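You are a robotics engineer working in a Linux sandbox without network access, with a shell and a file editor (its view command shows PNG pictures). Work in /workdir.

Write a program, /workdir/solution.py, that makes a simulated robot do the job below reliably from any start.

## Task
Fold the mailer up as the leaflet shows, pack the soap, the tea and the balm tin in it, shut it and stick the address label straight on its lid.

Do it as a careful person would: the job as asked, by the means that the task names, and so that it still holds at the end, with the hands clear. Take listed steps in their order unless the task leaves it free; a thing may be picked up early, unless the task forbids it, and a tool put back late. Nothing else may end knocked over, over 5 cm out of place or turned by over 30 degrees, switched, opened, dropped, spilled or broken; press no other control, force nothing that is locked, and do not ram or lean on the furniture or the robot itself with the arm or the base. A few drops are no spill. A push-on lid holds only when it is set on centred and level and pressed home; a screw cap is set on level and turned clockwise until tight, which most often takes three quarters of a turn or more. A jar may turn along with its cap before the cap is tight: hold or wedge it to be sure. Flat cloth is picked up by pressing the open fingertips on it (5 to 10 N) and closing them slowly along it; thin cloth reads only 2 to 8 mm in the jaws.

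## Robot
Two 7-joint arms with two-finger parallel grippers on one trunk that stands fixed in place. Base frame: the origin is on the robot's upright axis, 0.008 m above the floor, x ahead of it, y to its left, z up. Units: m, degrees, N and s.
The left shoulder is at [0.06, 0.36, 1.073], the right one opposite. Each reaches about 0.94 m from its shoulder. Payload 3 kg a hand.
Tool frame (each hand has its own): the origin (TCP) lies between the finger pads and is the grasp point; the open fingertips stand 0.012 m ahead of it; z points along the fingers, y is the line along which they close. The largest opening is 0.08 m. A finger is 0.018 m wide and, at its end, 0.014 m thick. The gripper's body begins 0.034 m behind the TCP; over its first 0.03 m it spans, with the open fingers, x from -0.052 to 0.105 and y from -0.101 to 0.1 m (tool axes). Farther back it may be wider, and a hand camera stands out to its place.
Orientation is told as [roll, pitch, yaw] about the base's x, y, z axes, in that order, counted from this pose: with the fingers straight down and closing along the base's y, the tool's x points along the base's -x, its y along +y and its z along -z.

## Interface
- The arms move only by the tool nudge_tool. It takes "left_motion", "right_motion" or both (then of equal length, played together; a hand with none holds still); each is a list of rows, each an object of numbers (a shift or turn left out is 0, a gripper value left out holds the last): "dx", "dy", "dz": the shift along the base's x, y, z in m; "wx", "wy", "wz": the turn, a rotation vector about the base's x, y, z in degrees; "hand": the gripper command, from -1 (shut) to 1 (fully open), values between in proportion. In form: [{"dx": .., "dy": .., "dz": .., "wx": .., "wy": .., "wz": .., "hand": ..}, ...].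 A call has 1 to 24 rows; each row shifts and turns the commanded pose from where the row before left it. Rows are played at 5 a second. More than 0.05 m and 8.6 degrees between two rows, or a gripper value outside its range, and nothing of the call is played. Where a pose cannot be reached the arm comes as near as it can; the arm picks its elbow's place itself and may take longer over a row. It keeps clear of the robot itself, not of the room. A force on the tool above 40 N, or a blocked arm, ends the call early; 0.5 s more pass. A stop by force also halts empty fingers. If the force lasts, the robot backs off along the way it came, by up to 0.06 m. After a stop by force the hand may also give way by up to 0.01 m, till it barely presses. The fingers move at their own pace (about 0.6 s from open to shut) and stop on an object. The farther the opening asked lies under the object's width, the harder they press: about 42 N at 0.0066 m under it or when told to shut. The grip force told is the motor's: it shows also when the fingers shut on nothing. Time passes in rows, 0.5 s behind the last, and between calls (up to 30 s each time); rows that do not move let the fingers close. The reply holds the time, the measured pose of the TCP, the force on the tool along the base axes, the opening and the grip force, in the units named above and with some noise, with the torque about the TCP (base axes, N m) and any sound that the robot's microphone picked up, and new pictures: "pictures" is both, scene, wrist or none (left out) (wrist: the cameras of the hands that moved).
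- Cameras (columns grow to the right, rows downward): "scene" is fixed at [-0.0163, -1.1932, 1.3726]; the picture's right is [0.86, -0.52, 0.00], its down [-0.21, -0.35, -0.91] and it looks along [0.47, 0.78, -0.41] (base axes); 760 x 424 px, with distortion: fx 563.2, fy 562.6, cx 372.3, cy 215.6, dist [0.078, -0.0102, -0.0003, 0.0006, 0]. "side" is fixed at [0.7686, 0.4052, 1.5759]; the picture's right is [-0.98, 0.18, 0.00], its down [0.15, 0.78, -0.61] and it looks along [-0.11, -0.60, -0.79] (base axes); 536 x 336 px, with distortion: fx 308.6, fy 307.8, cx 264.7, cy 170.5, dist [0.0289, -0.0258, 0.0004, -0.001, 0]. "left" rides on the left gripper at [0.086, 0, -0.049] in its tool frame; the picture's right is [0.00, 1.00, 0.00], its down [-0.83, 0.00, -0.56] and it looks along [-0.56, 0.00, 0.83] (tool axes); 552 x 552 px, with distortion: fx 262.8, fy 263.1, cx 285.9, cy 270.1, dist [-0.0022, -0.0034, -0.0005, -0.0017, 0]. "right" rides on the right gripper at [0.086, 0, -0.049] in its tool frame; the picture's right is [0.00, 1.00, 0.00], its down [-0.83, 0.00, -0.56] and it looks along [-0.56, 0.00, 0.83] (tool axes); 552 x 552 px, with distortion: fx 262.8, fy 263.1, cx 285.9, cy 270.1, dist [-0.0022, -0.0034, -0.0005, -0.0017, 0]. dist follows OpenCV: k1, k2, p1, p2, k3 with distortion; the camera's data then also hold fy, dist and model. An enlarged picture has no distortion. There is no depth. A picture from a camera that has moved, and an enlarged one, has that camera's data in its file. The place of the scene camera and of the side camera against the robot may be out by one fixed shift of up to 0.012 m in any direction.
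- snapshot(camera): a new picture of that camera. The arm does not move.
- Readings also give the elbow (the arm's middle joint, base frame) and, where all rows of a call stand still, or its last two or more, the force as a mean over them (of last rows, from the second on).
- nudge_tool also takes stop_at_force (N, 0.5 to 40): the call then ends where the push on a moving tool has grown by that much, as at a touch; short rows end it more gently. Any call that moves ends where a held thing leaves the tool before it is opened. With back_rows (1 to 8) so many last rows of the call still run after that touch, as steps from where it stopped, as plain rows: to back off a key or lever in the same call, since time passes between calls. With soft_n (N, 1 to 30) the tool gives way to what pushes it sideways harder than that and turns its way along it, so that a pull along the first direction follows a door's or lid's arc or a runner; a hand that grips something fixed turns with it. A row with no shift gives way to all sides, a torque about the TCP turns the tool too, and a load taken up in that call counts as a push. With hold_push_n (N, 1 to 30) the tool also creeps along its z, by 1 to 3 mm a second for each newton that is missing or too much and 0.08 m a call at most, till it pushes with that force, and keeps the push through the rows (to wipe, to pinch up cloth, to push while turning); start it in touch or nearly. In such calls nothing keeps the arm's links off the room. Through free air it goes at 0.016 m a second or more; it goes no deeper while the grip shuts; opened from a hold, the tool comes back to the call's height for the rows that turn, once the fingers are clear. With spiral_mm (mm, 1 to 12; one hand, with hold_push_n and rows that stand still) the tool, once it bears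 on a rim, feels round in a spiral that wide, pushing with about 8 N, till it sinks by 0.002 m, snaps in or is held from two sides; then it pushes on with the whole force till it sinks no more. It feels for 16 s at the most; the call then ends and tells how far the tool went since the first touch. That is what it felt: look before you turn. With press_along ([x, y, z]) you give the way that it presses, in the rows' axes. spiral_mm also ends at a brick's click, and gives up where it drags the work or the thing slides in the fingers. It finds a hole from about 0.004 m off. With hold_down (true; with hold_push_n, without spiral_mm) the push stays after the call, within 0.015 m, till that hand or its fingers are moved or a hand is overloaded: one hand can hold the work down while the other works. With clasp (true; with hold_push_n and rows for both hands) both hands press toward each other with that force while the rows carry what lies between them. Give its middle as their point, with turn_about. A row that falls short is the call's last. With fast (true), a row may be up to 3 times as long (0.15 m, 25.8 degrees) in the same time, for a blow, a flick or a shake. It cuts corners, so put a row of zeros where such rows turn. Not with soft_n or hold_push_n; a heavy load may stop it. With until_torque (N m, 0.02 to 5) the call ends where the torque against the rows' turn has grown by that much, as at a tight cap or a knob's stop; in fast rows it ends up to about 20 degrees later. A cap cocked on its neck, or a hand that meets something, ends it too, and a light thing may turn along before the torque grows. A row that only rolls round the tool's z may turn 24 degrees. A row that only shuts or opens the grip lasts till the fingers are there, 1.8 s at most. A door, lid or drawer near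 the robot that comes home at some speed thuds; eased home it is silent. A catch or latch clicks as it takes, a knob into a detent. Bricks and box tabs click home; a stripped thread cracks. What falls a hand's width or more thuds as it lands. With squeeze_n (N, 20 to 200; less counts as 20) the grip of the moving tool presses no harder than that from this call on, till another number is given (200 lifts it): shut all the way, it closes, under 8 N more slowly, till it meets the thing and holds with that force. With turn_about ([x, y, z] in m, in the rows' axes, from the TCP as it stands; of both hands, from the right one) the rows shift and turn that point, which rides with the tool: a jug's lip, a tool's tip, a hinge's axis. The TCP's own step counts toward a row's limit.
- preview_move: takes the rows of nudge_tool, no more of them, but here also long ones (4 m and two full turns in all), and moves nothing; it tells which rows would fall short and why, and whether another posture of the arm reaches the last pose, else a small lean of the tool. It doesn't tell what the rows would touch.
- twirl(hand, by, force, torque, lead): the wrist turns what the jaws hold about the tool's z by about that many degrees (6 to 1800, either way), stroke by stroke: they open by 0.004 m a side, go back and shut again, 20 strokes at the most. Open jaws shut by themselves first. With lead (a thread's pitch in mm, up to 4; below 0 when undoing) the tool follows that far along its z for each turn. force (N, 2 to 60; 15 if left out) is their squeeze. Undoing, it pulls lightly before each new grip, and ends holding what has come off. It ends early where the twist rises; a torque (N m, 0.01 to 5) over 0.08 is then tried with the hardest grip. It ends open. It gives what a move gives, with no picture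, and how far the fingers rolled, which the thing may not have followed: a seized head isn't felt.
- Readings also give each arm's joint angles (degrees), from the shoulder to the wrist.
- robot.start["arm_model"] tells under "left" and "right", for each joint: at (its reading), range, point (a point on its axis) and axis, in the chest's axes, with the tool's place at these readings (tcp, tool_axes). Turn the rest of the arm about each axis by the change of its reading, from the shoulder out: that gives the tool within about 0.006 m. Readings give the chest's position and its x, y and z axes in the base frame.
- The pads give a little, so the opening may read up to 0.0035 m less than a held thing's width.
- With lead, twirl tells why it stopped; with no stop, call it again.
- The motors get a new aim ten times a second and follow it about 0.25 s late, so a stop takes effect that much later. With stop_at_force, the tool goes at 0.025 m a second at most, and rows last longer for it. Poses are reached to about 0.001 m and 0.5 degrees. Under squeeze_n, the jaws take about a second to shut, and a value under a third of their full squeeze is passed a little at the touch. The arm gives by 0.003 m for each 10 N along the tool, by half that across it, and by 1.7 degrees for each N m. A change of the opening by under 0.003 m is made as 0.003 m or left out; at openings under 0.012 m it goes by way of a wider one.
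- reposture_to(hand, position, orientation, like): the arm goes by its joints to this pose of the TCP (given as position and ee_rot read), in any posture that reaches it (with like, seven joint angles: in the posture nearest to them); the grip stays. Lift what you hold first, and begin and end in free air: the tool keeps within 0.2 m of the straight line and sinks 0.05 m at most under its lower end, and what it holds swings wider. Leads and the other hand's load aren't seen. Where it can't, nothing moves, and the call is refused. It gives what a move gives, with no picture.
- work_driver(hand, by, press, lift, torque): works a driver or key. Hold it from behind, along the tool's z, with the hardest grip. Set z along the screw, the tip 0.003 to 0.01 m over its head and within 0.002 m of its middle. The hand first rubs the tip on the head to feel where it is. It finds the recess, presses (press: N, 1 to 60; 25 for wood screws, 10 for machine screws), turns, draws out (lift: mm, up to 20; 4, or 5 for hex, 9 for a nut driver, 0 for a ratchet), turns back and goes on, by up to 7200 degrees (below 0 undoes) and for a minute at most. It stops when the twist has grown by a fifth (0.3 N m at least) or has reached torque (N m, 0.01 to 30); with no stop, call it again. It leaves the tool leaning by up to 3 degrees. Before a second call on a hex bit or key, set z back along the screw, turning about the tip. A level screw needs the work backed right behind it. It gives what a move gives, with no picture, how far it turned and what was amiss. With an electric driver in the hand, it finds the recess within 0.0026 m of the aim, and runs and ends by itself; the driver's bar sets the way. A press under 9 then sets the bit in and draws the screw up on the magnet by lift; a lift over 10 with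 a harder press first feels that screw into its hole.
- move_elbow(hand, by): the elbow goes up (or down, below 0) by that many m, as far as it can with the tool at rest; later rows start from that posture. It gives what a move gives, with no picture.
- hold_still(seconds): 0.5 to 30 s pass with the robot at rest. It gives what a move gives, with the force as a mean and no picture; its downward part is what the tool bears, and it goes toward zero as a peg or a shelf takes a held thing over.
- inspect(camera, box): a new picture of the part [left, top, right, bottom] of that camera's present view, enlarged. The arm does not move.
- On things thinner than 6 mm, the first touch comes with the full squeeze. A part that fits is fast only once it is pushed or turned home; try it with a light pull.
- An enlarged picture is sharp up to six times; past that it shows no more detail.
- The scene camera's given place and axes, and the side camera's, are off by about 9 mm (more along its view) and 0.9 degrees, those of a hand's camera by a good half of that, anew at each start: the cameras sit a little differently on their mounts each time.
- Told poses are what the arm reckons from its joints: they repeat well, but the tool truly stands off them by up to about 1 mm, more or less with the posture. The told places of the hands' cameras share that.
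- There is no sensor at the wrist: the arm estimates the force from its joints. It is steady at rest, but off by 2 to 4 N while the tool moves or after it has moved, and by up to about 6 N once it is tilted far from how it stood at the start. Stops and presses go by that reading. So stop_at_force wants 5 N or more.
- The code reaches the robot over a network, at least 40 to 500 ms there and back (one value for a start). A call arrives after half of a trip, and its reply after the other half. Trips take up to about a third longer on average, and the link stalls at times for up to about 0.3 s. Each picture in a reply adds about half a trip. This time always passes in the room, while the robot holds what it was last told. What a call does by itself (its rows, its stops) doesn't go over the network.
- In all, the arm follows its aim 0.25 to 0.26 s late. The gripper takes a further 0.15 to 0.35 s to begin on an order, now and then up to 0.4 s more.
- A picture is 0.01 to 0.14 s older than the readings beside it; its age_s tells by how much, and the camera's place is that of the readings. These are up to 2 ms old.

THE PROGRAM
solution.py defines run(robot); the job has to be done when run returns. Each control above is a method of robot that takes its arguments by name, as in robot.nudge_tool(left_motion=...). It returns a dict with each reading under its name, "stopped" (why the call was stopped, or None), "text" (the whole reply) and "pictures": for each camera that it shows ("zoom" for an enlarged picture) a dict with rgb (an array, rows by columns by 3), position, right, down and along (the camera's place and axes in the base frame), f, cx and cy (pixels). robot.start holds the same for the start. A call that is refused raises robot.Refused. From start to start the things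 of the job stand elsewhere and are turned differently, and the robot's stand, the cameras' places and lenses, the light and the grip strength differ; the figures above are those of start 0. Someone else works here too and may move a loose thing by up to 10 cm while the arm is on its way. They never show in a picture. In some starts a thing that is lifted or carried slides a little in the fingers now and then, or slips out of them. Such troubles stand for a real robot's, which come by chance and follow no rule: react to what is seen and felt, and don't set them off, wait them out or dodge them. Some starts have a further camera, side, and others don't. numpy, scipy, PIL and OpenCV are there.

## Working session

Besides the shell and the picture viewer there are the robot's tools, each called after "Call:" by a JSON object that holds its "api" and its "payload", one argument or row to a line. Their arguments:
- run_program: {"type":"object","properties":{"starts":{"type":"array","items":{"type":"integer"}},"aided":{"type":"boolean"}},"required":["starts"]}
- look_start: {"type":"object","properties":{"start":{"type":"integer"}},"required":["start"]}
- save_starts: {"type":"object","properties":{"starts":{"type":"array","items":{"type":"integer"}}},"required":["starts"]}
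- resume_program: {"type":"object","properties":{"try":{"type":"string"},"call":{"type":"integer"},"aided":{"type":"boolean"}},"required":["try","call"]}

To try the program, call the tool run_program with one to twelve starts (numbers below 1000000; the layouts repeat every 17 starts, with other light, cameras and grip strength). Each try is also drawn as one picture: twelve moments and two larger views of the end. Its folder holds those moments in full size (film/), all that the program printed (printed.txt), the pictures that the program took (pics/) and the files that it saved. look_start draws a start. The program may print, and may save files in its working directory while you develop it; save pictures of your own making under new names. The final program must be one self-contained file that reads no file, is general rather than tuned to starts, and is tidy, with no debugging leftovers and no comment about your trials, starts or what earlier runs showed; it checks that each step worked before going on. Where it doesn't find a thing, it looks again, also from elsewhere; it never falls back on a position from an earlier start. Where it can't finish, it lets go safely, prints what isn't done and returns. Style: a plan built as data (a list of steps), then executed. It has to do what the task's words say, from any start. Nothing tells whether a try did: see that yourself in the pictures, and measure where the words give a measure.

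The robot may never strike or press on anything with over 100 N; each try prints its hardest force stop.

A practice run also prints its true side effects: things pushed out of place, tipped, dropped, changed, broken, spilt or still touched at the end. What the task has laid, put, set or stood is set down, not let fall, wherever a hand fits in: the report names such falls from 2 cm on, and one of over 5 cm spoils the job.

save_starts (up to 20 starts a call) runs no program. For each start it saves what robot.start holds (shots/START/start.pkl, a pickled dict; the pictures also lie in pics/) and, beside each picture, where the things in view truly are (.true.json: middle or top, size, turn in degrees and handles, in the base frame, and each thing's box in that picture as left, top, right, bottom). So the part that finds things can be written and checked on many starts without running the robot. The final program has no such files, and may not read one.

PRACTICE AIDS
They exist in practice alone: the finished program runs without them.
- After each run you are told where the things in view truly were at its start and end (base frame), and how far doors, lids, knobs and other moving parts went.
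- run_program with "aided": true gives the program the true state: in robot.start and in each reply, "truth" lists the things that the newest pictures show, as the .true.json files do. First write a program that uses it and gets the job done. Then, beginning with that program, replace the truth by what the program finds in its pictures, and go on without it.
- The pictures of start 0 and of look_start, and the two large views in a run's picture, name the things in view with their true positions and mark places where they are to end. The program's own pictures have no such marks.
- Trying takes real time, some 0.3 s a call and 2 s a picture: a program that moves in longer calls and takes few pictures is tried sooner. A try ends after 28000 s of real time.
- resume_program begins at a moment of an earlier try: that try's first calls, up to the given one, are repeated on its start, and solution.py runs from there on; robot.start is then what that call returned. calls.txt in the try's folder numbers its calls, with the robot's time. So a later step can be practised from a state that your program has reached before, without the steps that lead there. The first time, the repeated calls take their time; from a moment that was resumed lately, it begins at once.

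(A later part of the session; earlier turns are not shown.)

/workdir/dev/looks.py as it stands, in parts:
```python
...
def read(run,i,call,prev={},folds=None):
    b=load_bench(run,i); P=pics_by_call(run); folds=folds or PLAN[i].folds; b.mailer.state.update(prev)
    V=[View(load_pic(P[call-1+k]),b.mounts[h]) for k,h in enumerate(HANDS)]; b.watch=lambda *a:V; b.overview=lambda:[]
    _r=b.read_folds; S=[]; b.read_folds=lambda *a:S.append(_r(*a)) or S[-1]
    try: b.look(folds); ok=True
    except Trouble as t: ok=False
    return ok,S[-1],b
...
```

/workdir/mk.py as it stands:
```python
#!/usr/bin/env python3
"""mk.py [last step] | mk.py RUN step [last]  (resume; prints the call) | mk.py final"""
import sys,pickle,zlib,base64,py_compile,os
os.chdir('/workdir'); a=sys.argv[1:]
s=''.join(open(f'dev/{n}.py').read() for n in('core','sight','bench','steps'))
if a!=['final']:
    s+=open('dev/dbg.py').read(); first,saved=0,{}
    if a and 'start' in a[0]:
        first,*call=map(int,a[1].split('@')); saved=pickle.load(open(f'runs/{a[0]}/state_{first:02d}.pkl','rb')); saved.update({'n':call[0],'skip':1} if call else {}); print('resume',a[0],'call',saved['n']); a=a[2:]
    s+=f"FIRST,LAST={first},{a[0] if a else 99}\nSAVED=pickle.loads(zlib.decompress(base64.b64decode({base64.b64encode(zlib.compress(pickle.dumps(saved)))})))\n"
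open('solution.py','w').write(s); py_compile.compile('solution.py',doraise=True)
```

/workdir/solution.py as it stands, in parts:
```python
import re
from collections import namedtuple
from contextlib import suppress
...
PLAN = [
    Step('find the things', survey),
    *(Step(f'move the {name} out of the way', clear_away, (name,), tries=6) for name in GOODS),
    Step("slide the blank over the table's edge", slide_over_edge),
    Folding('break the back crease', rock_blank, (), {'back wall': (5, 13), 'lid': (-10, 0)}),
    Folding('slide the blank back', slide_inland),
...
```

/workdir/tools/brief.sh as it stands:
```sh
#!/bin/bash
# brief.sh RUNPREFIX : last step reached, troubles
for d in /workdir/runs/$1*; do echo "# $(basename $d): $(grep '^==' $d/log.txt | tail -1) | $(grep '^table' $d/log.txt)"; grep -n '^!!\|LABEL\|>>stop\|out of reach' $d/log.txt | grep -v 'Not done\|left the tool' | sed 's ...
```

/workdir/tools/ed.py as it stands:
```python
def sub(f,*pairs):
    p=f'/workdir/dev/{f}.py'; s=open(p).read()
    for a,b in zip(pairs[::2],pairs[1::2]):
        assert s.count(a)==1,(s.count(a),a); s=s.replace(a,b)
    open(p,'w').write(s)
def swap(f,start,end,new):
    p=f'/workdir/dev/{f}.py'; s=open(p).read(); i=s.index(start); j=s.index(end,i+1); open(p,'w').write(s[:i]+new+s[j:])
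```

Call:
{"api": "run_program", "payload": {
  "starts": [28,31,32,33],
  "aided": true
}}

```text
start 28: the program ran to its end; ended at 1036 s after 508 calls; force stops 1, the hardest at 40 N; side effects: none; picture: runs/109_start28/film.png
truly, at the start (base frame, m): mailer middle [0.604, -0.078, 0.736], turned -146.0 degrees; soap middle [0.803, 0.237, 0.746], turned 65.0 degrees; mailer inside top [0.606, -0.081, 0.738], turned -146.0 degrees; tea middle [0.597, 0.367, 0.746], turned -47.0 degrees; balm tin middle [0.553, -0.455, 0.745], turned -34.0 degrees; address label middle [0.799, -0.372, 0.81], turned -61.0 degrees; mailer right lid wing middle [0.599, -0.273, 0.736], turned to 0.0 degrees (shut 90.0, open 0.0); mailer right back ear middle [0.545, -0.211, 0.736], turned to 0.0 degrees (shut 90.0, open 0.0); mailer front wall middle [0.559, -0.012, 0.736], turned to -0.0 degrees (shut 90.0, open 0.0); mailer left front ear middle [0.662, 0.056, 0.736], turned to -0.0 degrees (shut 90.0, open 0.0); mailer tuck flap middle [0.733, -0.272, 0.736], turned to -0.0 degrees (shut 90.0, open 0.0); mailer lid middle [0.691, -0.21, 0.736], turned to -0.0 degrees (shut 90.0, open 0.0); label feeder middle [0.834, -0.352, 0.772], turned -61.0 degrees; mailer right wall top middle [0.469, -0.168, 0.736], turned to -0.0 degrees (shut 90.0, open 0.0); mailer back wall middle [0.648, -0.145, 0.736], turned to -0.0 degrees (shut 90.0, open 0.0); mailer right inner wall middle [0.444, -0.184, 0.736], turned to -0.0 degrees (shut 90.0, open 0.0)
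truly, at the end (base frame, m): mailer middle [0.57, -0.002, 0.736], turned -94.0 degrees; soap middle [0.573, 0.049, 0.749], turned -4.0 degrees; mailer inside top [0.574, -0.003, 0.738], turned -94.0 degrees; tea middle [0.567, -0.055, 0.749], turned -94.0 degrees; balm tin middle [0.568, -0.006, 0.748], turned -52.0 degrees; address label middle [0.575, -0.002, 0.791], turned -95.0 degrees; mailer right wall top middle [0.564, -0.102, 0.791], turned to 86.0 degrees (shut 90.0, open 0.0); mailer left wall top middle [0.577, 0.098, 0.792], turned to 82.7 degrees (shut 90.0, open 0.0); mailer left front ear middle [0.547, 0.099, 0.762], turned to 89.5 degrees (shut 90.0, open 0.0); mailer right outer wall middle [0.564, -0.106, 0.764], turned to 89.5 degrees (shut 90.0, open 0.0); mailer right inner wall middle [0.564, -0.099, 0.765], turned to 93.3 degrees (shut 90.0, open 0.0); mailer right lid wing middle [0.566, -0.092, 0.769], turned to 95.4 degrees (shut 90.0, open 0.0); mailer left outer wall middle [0.577, 0.101, 0.764], turned to 89.5 degrees (shut 90.0, open 0.0); mailer left inner wall middle [0.576, 0.094, 0.765], turned to 96.5 degrees (shut 90.0, open 0.0); mailer left lid wing middle [0.577, 0.088, 0.769], turned to 94.4 degrees (shut 90.0, open 0.0); mailer right back ear middle [0.593, -0.104, 0.762], turned to 89.5 degrees (shut 90.0, open 0.0)
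truly, parts that move: mailer right lid wing turns from 90 (shut) to 0 (open) degrees: 0 at the start, -1.3 to 172 on the way, 95.4 at the end; mailer right back ear turns from 90 (shut) to 0 (open) degrees: 0 at the start, -12.4 to 147.6 on the way, 89.5 at the end; mailer front wall turns from 90 (shut) to 0 (open) degrees: -0 at the start, -0 to 90 on the way, 89.3 at the end; mailer left front ear turns from 90 (shut) to 0 (open) degrees: -0 at the start, -0.9 to 171.2 on the way, 89.5 at the end; mailer tuck flap turns from 90 (shut) to 0 (open) degrees: -0 at the start, -0 to 107.3 on the way, 88 at the end; mailer lid turns from 90 (shut) to 0 (open) degrees: -0 at the start, -41.2 to 91.5 on the way, 91.5 at the end; mailer right wall top turns from 90 (shut) to 0 (open) degrees: -0 at the start, -0.8 to 99.2 on the way, 86 at the end; mailer back wall turns from 90 (shut) to 0 (open) degrees: -0 at the start, -0 to 141.6 on the way, 91.1 at the end
The mailer is folded, packed, shut and l

start 31: the program ran to its end; ended at 987 s after 503 calls; force stops 0; side effects: none; picture: runs/109_start31/film.png
truly, at the start (base frame, m): mailer middle [0.48, -0.118, 0.738], turned -87.0 degrees; soap middle [0.663, 0.097, 0.747], turned 120.0 degrees; mailer inside top [0.484, -0.118, 0.739], turned -87.0 degrees; tea middle [0.532, 0.264, 0.747], turned -77.0 degrees; balm tin middle [0.372, -0.417, 0.747], turned -132.0 degrees; address label middle [0.704, -0.471, 0.811], turned -77.0 degrees; mailer right inner wall middle [0.488, -0.31, 0.738], turned to 0.0 degrees (shut 90.0, open 0.0); mailer right wall top middle [0.487, -0.28, 0.738], turned to 0.0 degrees (shut 90.0, open 0.0); mailer right outer wall middle [0.485, -0.249,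 0.738], turned to -0.0 degrees (shut 90.0, open 0.0); mailer right back ear middle [0.564, -0.237, 0.738], turned to 0.0 degrees (shut 90.0, open 0.0); mailer right front ear middle [0.407, -0.244, 0.738], turned to -0.0 degrees (shut 90.0, open 0.0); mailer right lid wing middle [0.644, -0.223, 0.738], turned to 0.0 degrees (shut 90.0, open 0.0); mailer left front ear middle [0.396, 0.001, 0.738], turned to -0.0 degrees (shut 90.0, open 0.0); label feeder middle [0.743, -0.461, 0.774], turned -77.0 degrees; mailer back wall middle [0.56, -0.115, 0.738], turned to -0.0 degrees (shut 90.0, open 0.0); mailer left wall top middle [0.473, 0.044, 0.738], turned to 0.0 degrees (shut 90.0, open 0.0)
truly, at the end (base frame, m): mailer middle [0.574, -0.009, 0.738], turned -95.0 degrees; soap middle [0.579, 0.042, 0.75], turned 174.0 degrees; mailer inside top [0.578, -0.009, 0.739], turned -95.0 degrees; tea middle [0.568, -0.062, 0.75], turned -96.0 degrees; balm tin middle [0.572, -0.013, 0.75], turned -152.0 degrees; address label middle [0.579, -0.007, 0.792], turned -96.0 degrees; mailer right wall top middle [0.565, -0.109, 0.793], turned to 87.5 degrees (shut 90.0, open 0.0); mailer left wall top middle [0.583, 0.091, 0.793], turned to 84.9 degrees (shut 90.0, open 0.0); mailer right front ear middle [0.535, -0.106, 0.764], turned to 89.4 degrees (shut 90.0, open 0.0); mailer right outer wall middle [0.564, -0.112, 0.766], turned to 89.5 degrees (shut 90.0, open 0.0); mailer left front ear middle [0.553, 0.094, 0.764], turned to 89.4 degrees (shut 90.0, open 0.0); mailer right lid wing middle [0.566, -0.099, 0.771], turned to 94.0 degrees (shut 90.0, open 0.0); mailer right inner wall middle [0.565, -0.105, 0.766], turned to 91.7 degrees (shut 90.0, open 0.0); mailer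 left outer wall middle [0.583, 0.094, 0.766], turned to 89.5 degrees (shut 90.0, open 0.0); mailer left lid wing middle [0.583, 0.081, 0.771], turned to 94.0 degrees (shut 90.0, open 0.0); mailer left inner wall middle [0.583, 0.087, 0.766], turned to 94.3 degrees (shut 90.0, open 0.0)
truly, parts that move: mailer right inner wall turns from 90 (shut) to 0 (open) degrees: 0 at the start, -0.6 to 104.7 on the way, 91.7 at the end; mailer right wall top turns from 90 (shut) to 0 (open) degrees: 0 at the start, -1 to 99.5 on the way, 87.5 at the end; mailer right outer wall turns from 90 (shut) to 0 (open) degrees: -0 at the start, -1.3 to 90.4 on the way, 89.5 at the end; mailer right back ear turns from 90 (shut) to 0 (open) degrees: 0 at the start, -10.5 to 152.3 on the way, 89.5 at the end; mailer right front ear turns from 90 (shut) to 0 (open) degrees: -0 at the start, -0.9 to 170.6 on the way, 89.4 at the end; mailer right lid wing turns from 90 (shut) to 0 (open) degrees: 0 at the start, -1.4 to 172 on the way, 94 at the end; mailer left front ear turns from 90 (shut) to 0 (open) degrees: -0 at the start, -0.9 to 170 on the way, 89.4 at the end; mailer back wall turns from 90 (shut) to 0 (open) degrees: -0 at the start, -0 to 140.7 on the way, 91.1 at the end
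The mailer is folded, packed, shut and l

start 32: the program ran to its end; ended at 1074 s after 466 calls; force stops 0; side effects: none; picture: runs/109_start32/film.png
truly, at the start (base frame, m): mailer middle [0.648, -0.155, 0.74], turned -1.0 degrees; soap middle [0.563, 0.153, 0.75], turned -77.0 degrees; mailer inside top [0.648, -0.151, 0.742], turned -1.0 degrees; tea middle [0.764, 0.21, 0.75], turned -60.0 degrees; balm tin middle [0.639, -0.331, 0.749], turned 17.0 degrees; address label middle [0.815, -0.453, 0.814], turned -118.0 degrees; mailer left front ear middle [0.524, -0.232, 0.74], turned to -0.0 degrees (shut 90.0, open 0.0); mailer front wall middle [0.646, -0.235, 0.74], turned to -0.0 degrees (shut 90.0, open 0.0); mailer left lid wing middle [0.538, 0.006, 0.74], turned to 0.0 degrees (shut 90.0, open 0.0); mailer tuck flap middle [0.651, 0.078, 0.74], turned to -0.0 degrees (shut 90.0, open 0.0); mailer left outer wall middle [0.517, -0.153, 0.74], turned to -0.0 degrees (shut 90.0, open 0.0); mailer lid middle [0.65, 0.003, 0.74], turned to -0.0 degrees (shut 90.0, open 0.0); mailer left wall top middle [0.486, -0.153, 0.74], turned to -0.0 degrees (shut 90.0, open 0.0); mailer left inner wall middle [0.455, -0.152, 0.74], turned to -0.0 degrees (shut 90.0, open 0.0); mailer left back ear middle [0.526, -0.075, 0.74], turned to 0.0 degrees (shut 90.0, open 0.0); mailer right front ear middle [0.769, -0.235, 0.74], turned to -0.0 degrees (shut 90.0, open 0.0)
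truly, at the end (base frame, m): mailer middle [0.573, -0.01, 0.74], turned -93.0 degrees; soap middle [0.575, 0.039, 0.753], turned -3.0 degrees; mailer inside top [0.577, -0.01, 0.742], turned -93.0 degrees; tea middle [0.57, -0.063, 0.753], turned -93.0 degrees; balm tin middle [0.572, -0.014, 0.752], turned -17.0 degrees; address label middle [0.578, -0.009, 0.795], turned -94.0 degrees; mailer right wall top middle [0.568, -0.11, 0.795], turned to 88.3 degrees (shut 90.0, open 0.0); mailer left wall top middle [0.578, 0.09, 0.796], turned to 82.7 degrees (shut 90.0, open 0.0); mailer right front ear middle [0.538, -0.108, 0.766], turned to 89.4 degrees (shut 90.0, open 0.0); mailer left front ear middle [0.548, 0.092, 0.766], turned to 89.5 degrees (shut 90.0, open 0.0); mailer right outer wall middle [0.568, -0.113, 0.768], turned to 89.5 degrees (shut 90.0, open 0.0); mailer right inner wall middle [0.568, -0.106, 0.768], turned to 91.0 degrees (shut 90.0, open 0.0); mailer right lid wing middle [0.569, -0.099, 0.773], turned to 96.3 degrees (shut 90.0, open 0.0); mailer left outer wall middle [0.578, 0.094, 0.768], turned to 89.5 degrees (shut 90.0, open 0.0); mailer left inner wall middle [0.578, 0.087, 0.769], turned to 96.5 degrees (shut 90.0, open 0.0); mailer left lid wing middle [0.578, 0.08, 0.773], turned to 96.6 degrees (shut 90.0, open 0.0)
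truly, parts that move: mailer left front ear turns from 90 (shut) to 0 (open) degrees: -0 at the start, -1 to 172 on the way, 89.5 at the end; mailer front wall turns from 90 (shut) to 0 (open) degrees: -0 at the start, -0 to 90.2 on the way, 89.3 at the end; mailer left lid wing turns from 90 (shut) to 0 (open) degrees: 0 at the start, -1.4 to 172 on the way, 96.6 at the end; mailer tuck flap turns from 90 (shut) to 0 (open) degrees: -0 at the start, -0 to 108.3 on the way, 88 at the end; mailer left outer wall turns from 90 (shut) to 0 (open) degrees: -0 at the start, -2.5 to 90.4 on the way, 89.5 at the end; mailer lid turns from 90 (shut) to 0 (open) degrees: -0 at the start, -35.7 to 91.5 on the way, 91.5 at the end; mailer left wall top turns from 90 (shut) to 0 (open) degrees: -0 at the start, -0.4 to 99.4 on the way, 82.7 at the end; mailer left inner wall turns from 90 (shut) to 0 (open) degrees: -0 at the start, -0.1 to 109.3 on the way, 96.5 at the end
The mailer is folded, packed, shut and l

start 33: the program ran to its end; ended at 932 s after 475 calls; force stops 0; side effects: none; picture: runs/109_start33/film.png
truly, at the start (base frame, m): mailer middle [0.497, -0.028, 0.732], turned -44.0 degrees; soap middle [0.465, 0.227, 0.742], turned -18.0 degrees; mailer inside top [0.5, -0.025, 0.734], turned -44.0 degrees; tea middle [0.588, 0.318, 0.742], turned -118.0 degrees; balm tin middle [0.689, -0.314, 0.741], turned -113.0 degrees; address label middle [0.591, -0.479, 0.806], turned -111.0 degrees; label feeder middle [0.629, -0.493, 0.768], turned -111.0 degrees; mailer left lid wing middle [0.527, 0.164, 0.732], turned to 0.0 degrees (shut 90.0, open 0.0); mailer left back ear middle [0.464, 0.114, 0.732], turned to 0.0 degrees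 (shut 90.0, open 0.0); mailer lid middle [0.607, 0.086, 0.732], turned to -0.0 degrees (shut 90.0, open 0.0); mailer right front ear middle [0.531, -0.17, 0.732], turned to -0.0 degrees (shut 90.0, open 0.0); mailer back wall middle [0.553, 0.029, 0.732], turned to -0.0 degrees (shut 90.0, open 0.0); mailer tuck flap middle [0.659, 0.14, 0.732], turned to -0.0 degrees (shut 90.0, open 0.0); mailer left outer wall middle [0.403, 0.063, 0.732], turned to -0.0 degrees (shut 90.0, open 0.0); mailer right inner wall middle [0.636, -0.162, 0.732], turned to 0.0 degrees (shut 90.0, open 0.0); mailer left wall top middle [0.381, 0.084, 0.732], turned to 0.0 degrees (shut 90.0, open 0.0)
truly, at the end (base frame, m): mailer middle [0.573, 0.003, 0.732], turned -88.0 degrees; soap middle [0.571, 0.05, 0.745], turned 1.0 degrees; mailer inside top [0.577, 0.003, 0.734], turned -88.0 degrees; tea middle [0.572, -0.052, 0.745], turned -88.0 degrees; balm tin middle [0.568, -0.001, 0.744], turned -127.0 degrees; address label middle [0.576, 0.005, 0.787], turned -90.0 degrees; mailer right wall top middle [0.576, -0.098, 0.788], turned to 85.3 degrees (shut 90.0, open 0.0); mailer left wall top middle [0.57, 0.103, 0.788], turned to 81.3 degrees (shut 90.0, open 0.0); mailer right front ear middle [0.546, -0.098, 0.759], turned to 89.4 degrees (shut 90.0, open 0.0); mailer left front ear middle [0.54, 0.102, 0.759], turned to 89.5 degrees (shut 90.0, open 0.0); mailer right outer wall middle [0.576, -0.101, 0.76], turned to 89.5 degrees (shut 90.0, open 0.0); mailer left outer wall middle [0.569, 0.106, 0.76], turned to 89.6 degrees (shut 90.0, open 0.0); mailer right lid wing middle [0.576, -0.088, 0.765], turned to 93.6 degrees (shut 90.0, open 0.0); mailer right inner wall middle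 [0.576, -0.094, 0.761], turned to 94.0 degrees (shut 90.0, open 0.0); mailer left inner wall middle [0.57, 0.099, 0.761], turned to 97.9 degrees (shut 90.0, open 0.0); mailer left lid wing middle [0.571, 0.093, 0.765], turned to 94.2 degrees (shut 90.0, open 0.0)
truly, parts that move: mailer left lid wing turns from 90 (shut) to 0 (open) degrees: 0 at the start, -1.4 to 172 on the way, 94.2 at the end; mailer left back ear turns from 90 (shut) to 0 (open) degrees: 0 at the start, -9.6 to 145.6 on the way, 89.5 at the end; mailer lid turns from 90 (shut) to 0 (open) degrees: -0 at the start, -38.3 to 91.5 on the way, 91.5 at the end; mailer right front ear turns from 90 (shut) to 0 (open) degrees: -0 at the start, -0.9 to 171.4 on the way, 89.4 at the end; mailer back wall turns from 90 (shut) to 0 (open) degrees: -0 at the start, -0 to 140.3 on the way, 91.1 at the end; mailer tuck flap turns from 90 (shut) to 0 (open) degrees: -0 at the start, -0 to 106.8 on the way, 88 at the end; mailer left outer wall turns from 90 (shut) to 0 (open) degrees: -0 at the start, -2.8 to 90.4 on the way, 89.6 at the end; mailer right inner wall turns from 90 (shut) to 0 (open) degrees: 0 at the start, -0.6 to 108.8 on the way, 94 at the end
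The mailer is folded, packed, shut and l
```

```bash
cd /workdir; tools/brief.sh 109 12; for r in runs/10[689]*; do echo $(basename $r) $(grep -c 'work_tabs' $r/joints.txt) $(grep -h click $r/log.txt | awk '{print $1,$2,$NF}' | tr '\n' ';'); done; ls pics | head -30 | tr '\n' ' '; ls /tmp/*leaf* runs/*/*leaf* 2>/dev/null | head
```

```text
# 109_start28: == 23 stick the label on (call 472) | table [468.1   0.  734.6] -5.0 box [560.   0.] turn [660.   0.] flat [540. -76.] edge [540. -76.]
55: 112 fold_front/press_on F=11 |1,1 1 t3|-1,3,7| >>stopped in row 1 (left hand): F at 40 N 
207:!! Could not pack the soap: the soap is not in the hand.
211:!! After trying to pack the soap, the soap does not show in the box.
302: HELD LABEL 0.74 {'aside': 2.2, 'ahead': 1.4, 'skew': -1.7, 'droop': -0.7} [ 0.3  2.8 48.4]
312: LABEL 0.93 [1.9 1.1 0.7] -1.0
313:!! The mailer is folded, packed, shut and labelled.
# 109_start31: == 23 stick the label on (call 467) | table [336.3   0.  736.3] -5.1 box [560.   0.] turn [520. -24.] flat [488. -72.] edge [408. -76.]
295: HELD LABEL 0.67 {'aside': 1.8, 'ahead': 0.7, 'skew': -1.4, 'droop': -0.8} [ 0.   3.1 47.6]
306: LABEL 0.96 [2.2 1.1 0.5] -0.7
307:!! The mailer is folded, packed, shut and labelled.
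# 109_start32: == 23 stick the label on (call 431) | table [480.6   0.  738.6] -1.3 box [568.   0.] turn [672.   0.] flat [560. -72.] edge [556. -76.]
285: HELD LABEL 0.74 {'aside': 3.1, 'ahead': 1.3, 'skew': -1.3, 'droop': -0.9} [ 0.8  2.6 48.5]
298: LABEL 0.98 [ 2.5 -0.   0.6] -0.8
299:!! The mailer is folded, packed, shut and labelled.
# 109_start33: == 23 stick the label on (call 442) | table [321.8   0.  730.7] -0.4 box [560.   0.] turn [560.   0.] flat [488. -72.] edge [400. -76.]
293: HELD LABEL 0.53 {'aside': 2.4, 'ahead': -2.6, 'skew': -2.7, 'droop': -1.5} [-0.7  3.  42.4]
303: LABEL 0.99 [2.  1.1 0.8] -1.2
304:!! The mailer is folded, packed, shut and labelled.
106_start20 0
106_start25 12 248 roll_side/work_tabs click;295 roll_side/work_tabs click;
106_start26 12 257 roll_side/work_tabs click;303 roll_side/work_tabs click;
106_start27 22 253 roll_side/work_tabs click;306 roll_side/work_tabs click;
108_start20 22 283 roll_side/work_tabs click;336 roll_side/work_tabs click;
108_start28 0
108_start29 22 254 roll_side/work_tabs click;307 roll_side/work_tabs click;
108_start30 12 233 roll_side/work_tabs click;280 roll_side/work_tabs click;
109_start28 17 242 roll_side/work_tabs click;294 roll_side/work_tabs click;
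109_start31 12 250 roll_side/work_tabs click;298 roll_side/work_tabs click;
109_start32 17 227 roll_side/work_tabs click;278 roll_side/work_tabs click;
109_start33 22 239 roll_side/work_tabs click;292 roll_side/work_tabs click;
```

```bash
cd /workdir && ls runs | head -5; ls runs/00[1-3]*/ runs/00[1-3]*/pics | grep -v json | head -50 | tr '\n' ' '
```

```text
002_start1
003_start1
004_start1
005_start1
006_start1
runs/002_start1/: calls.txt film film.png pics printed.txt solution.py  runs/002_start1/pics: 000_left.png 000_right.png 000_scene.png 000_side.png 001_zoom.png 002_zoom.png 003_zoom.png 004_zoom.png 005_zoom.png 006_zoom.png 007_zoom.png  runs/003_start1/: pics  runs/003_start1/pics: 000_left.png 000_right.png 000_scene.png 000_side.png 
```

```bash
cd /workdir && python -c "
import cv2,numpy as np
a=[cv2.resize(cv2.imread(f'runs/002_start1/pics/00{i}_zoom.png'),(330,230)) for i in range(1,8)]
a.append(cv2.resize(cv2.imread(sorted(__import__('glob').glob('runs/109_start31/label_*.jpg'))[0])[60:260,90:370],(330,230)))
cv2.imwrite('/tmp/a.png',np.vstack([np.hstack(a[:4]),np.hstack(a[4:])]))"
```

```text
(no output)
```

View /tmp/a.png

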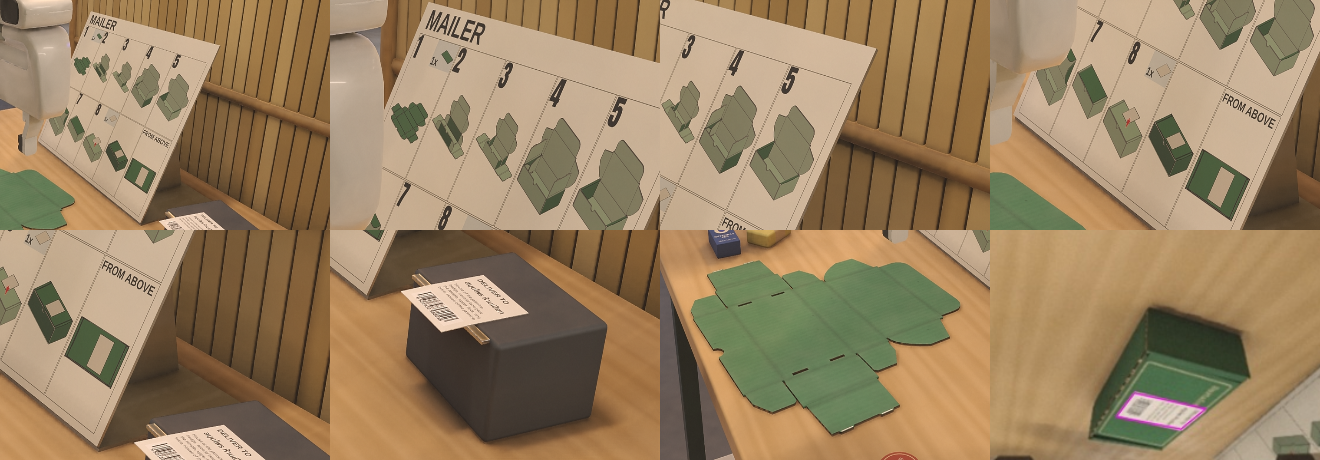

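```bash
cd /workdir && python - <<'E'
exec(open('/workdir/tools/ed.py').read())
sub('core',"import re\n",'''"""Folds a mailer from its flat blank, packs the soap, the tea and the balm tin, shuts it and labels it.

Rig moves the arms, Bench keeps what the hands' cameras have shown, and PLAN lists the steps with their checks.
Lengths are in millimetres and angles in degrees.
"""
import re
''')
E
./mk.py final; python -m pyflakes solution.py 2>&1 | head; wc solution.py; awk 'length>150' solution.py | wc -l
```

```text
python3.13: No module named pyflakes
 1510  9439 77902 solution.py
4
```

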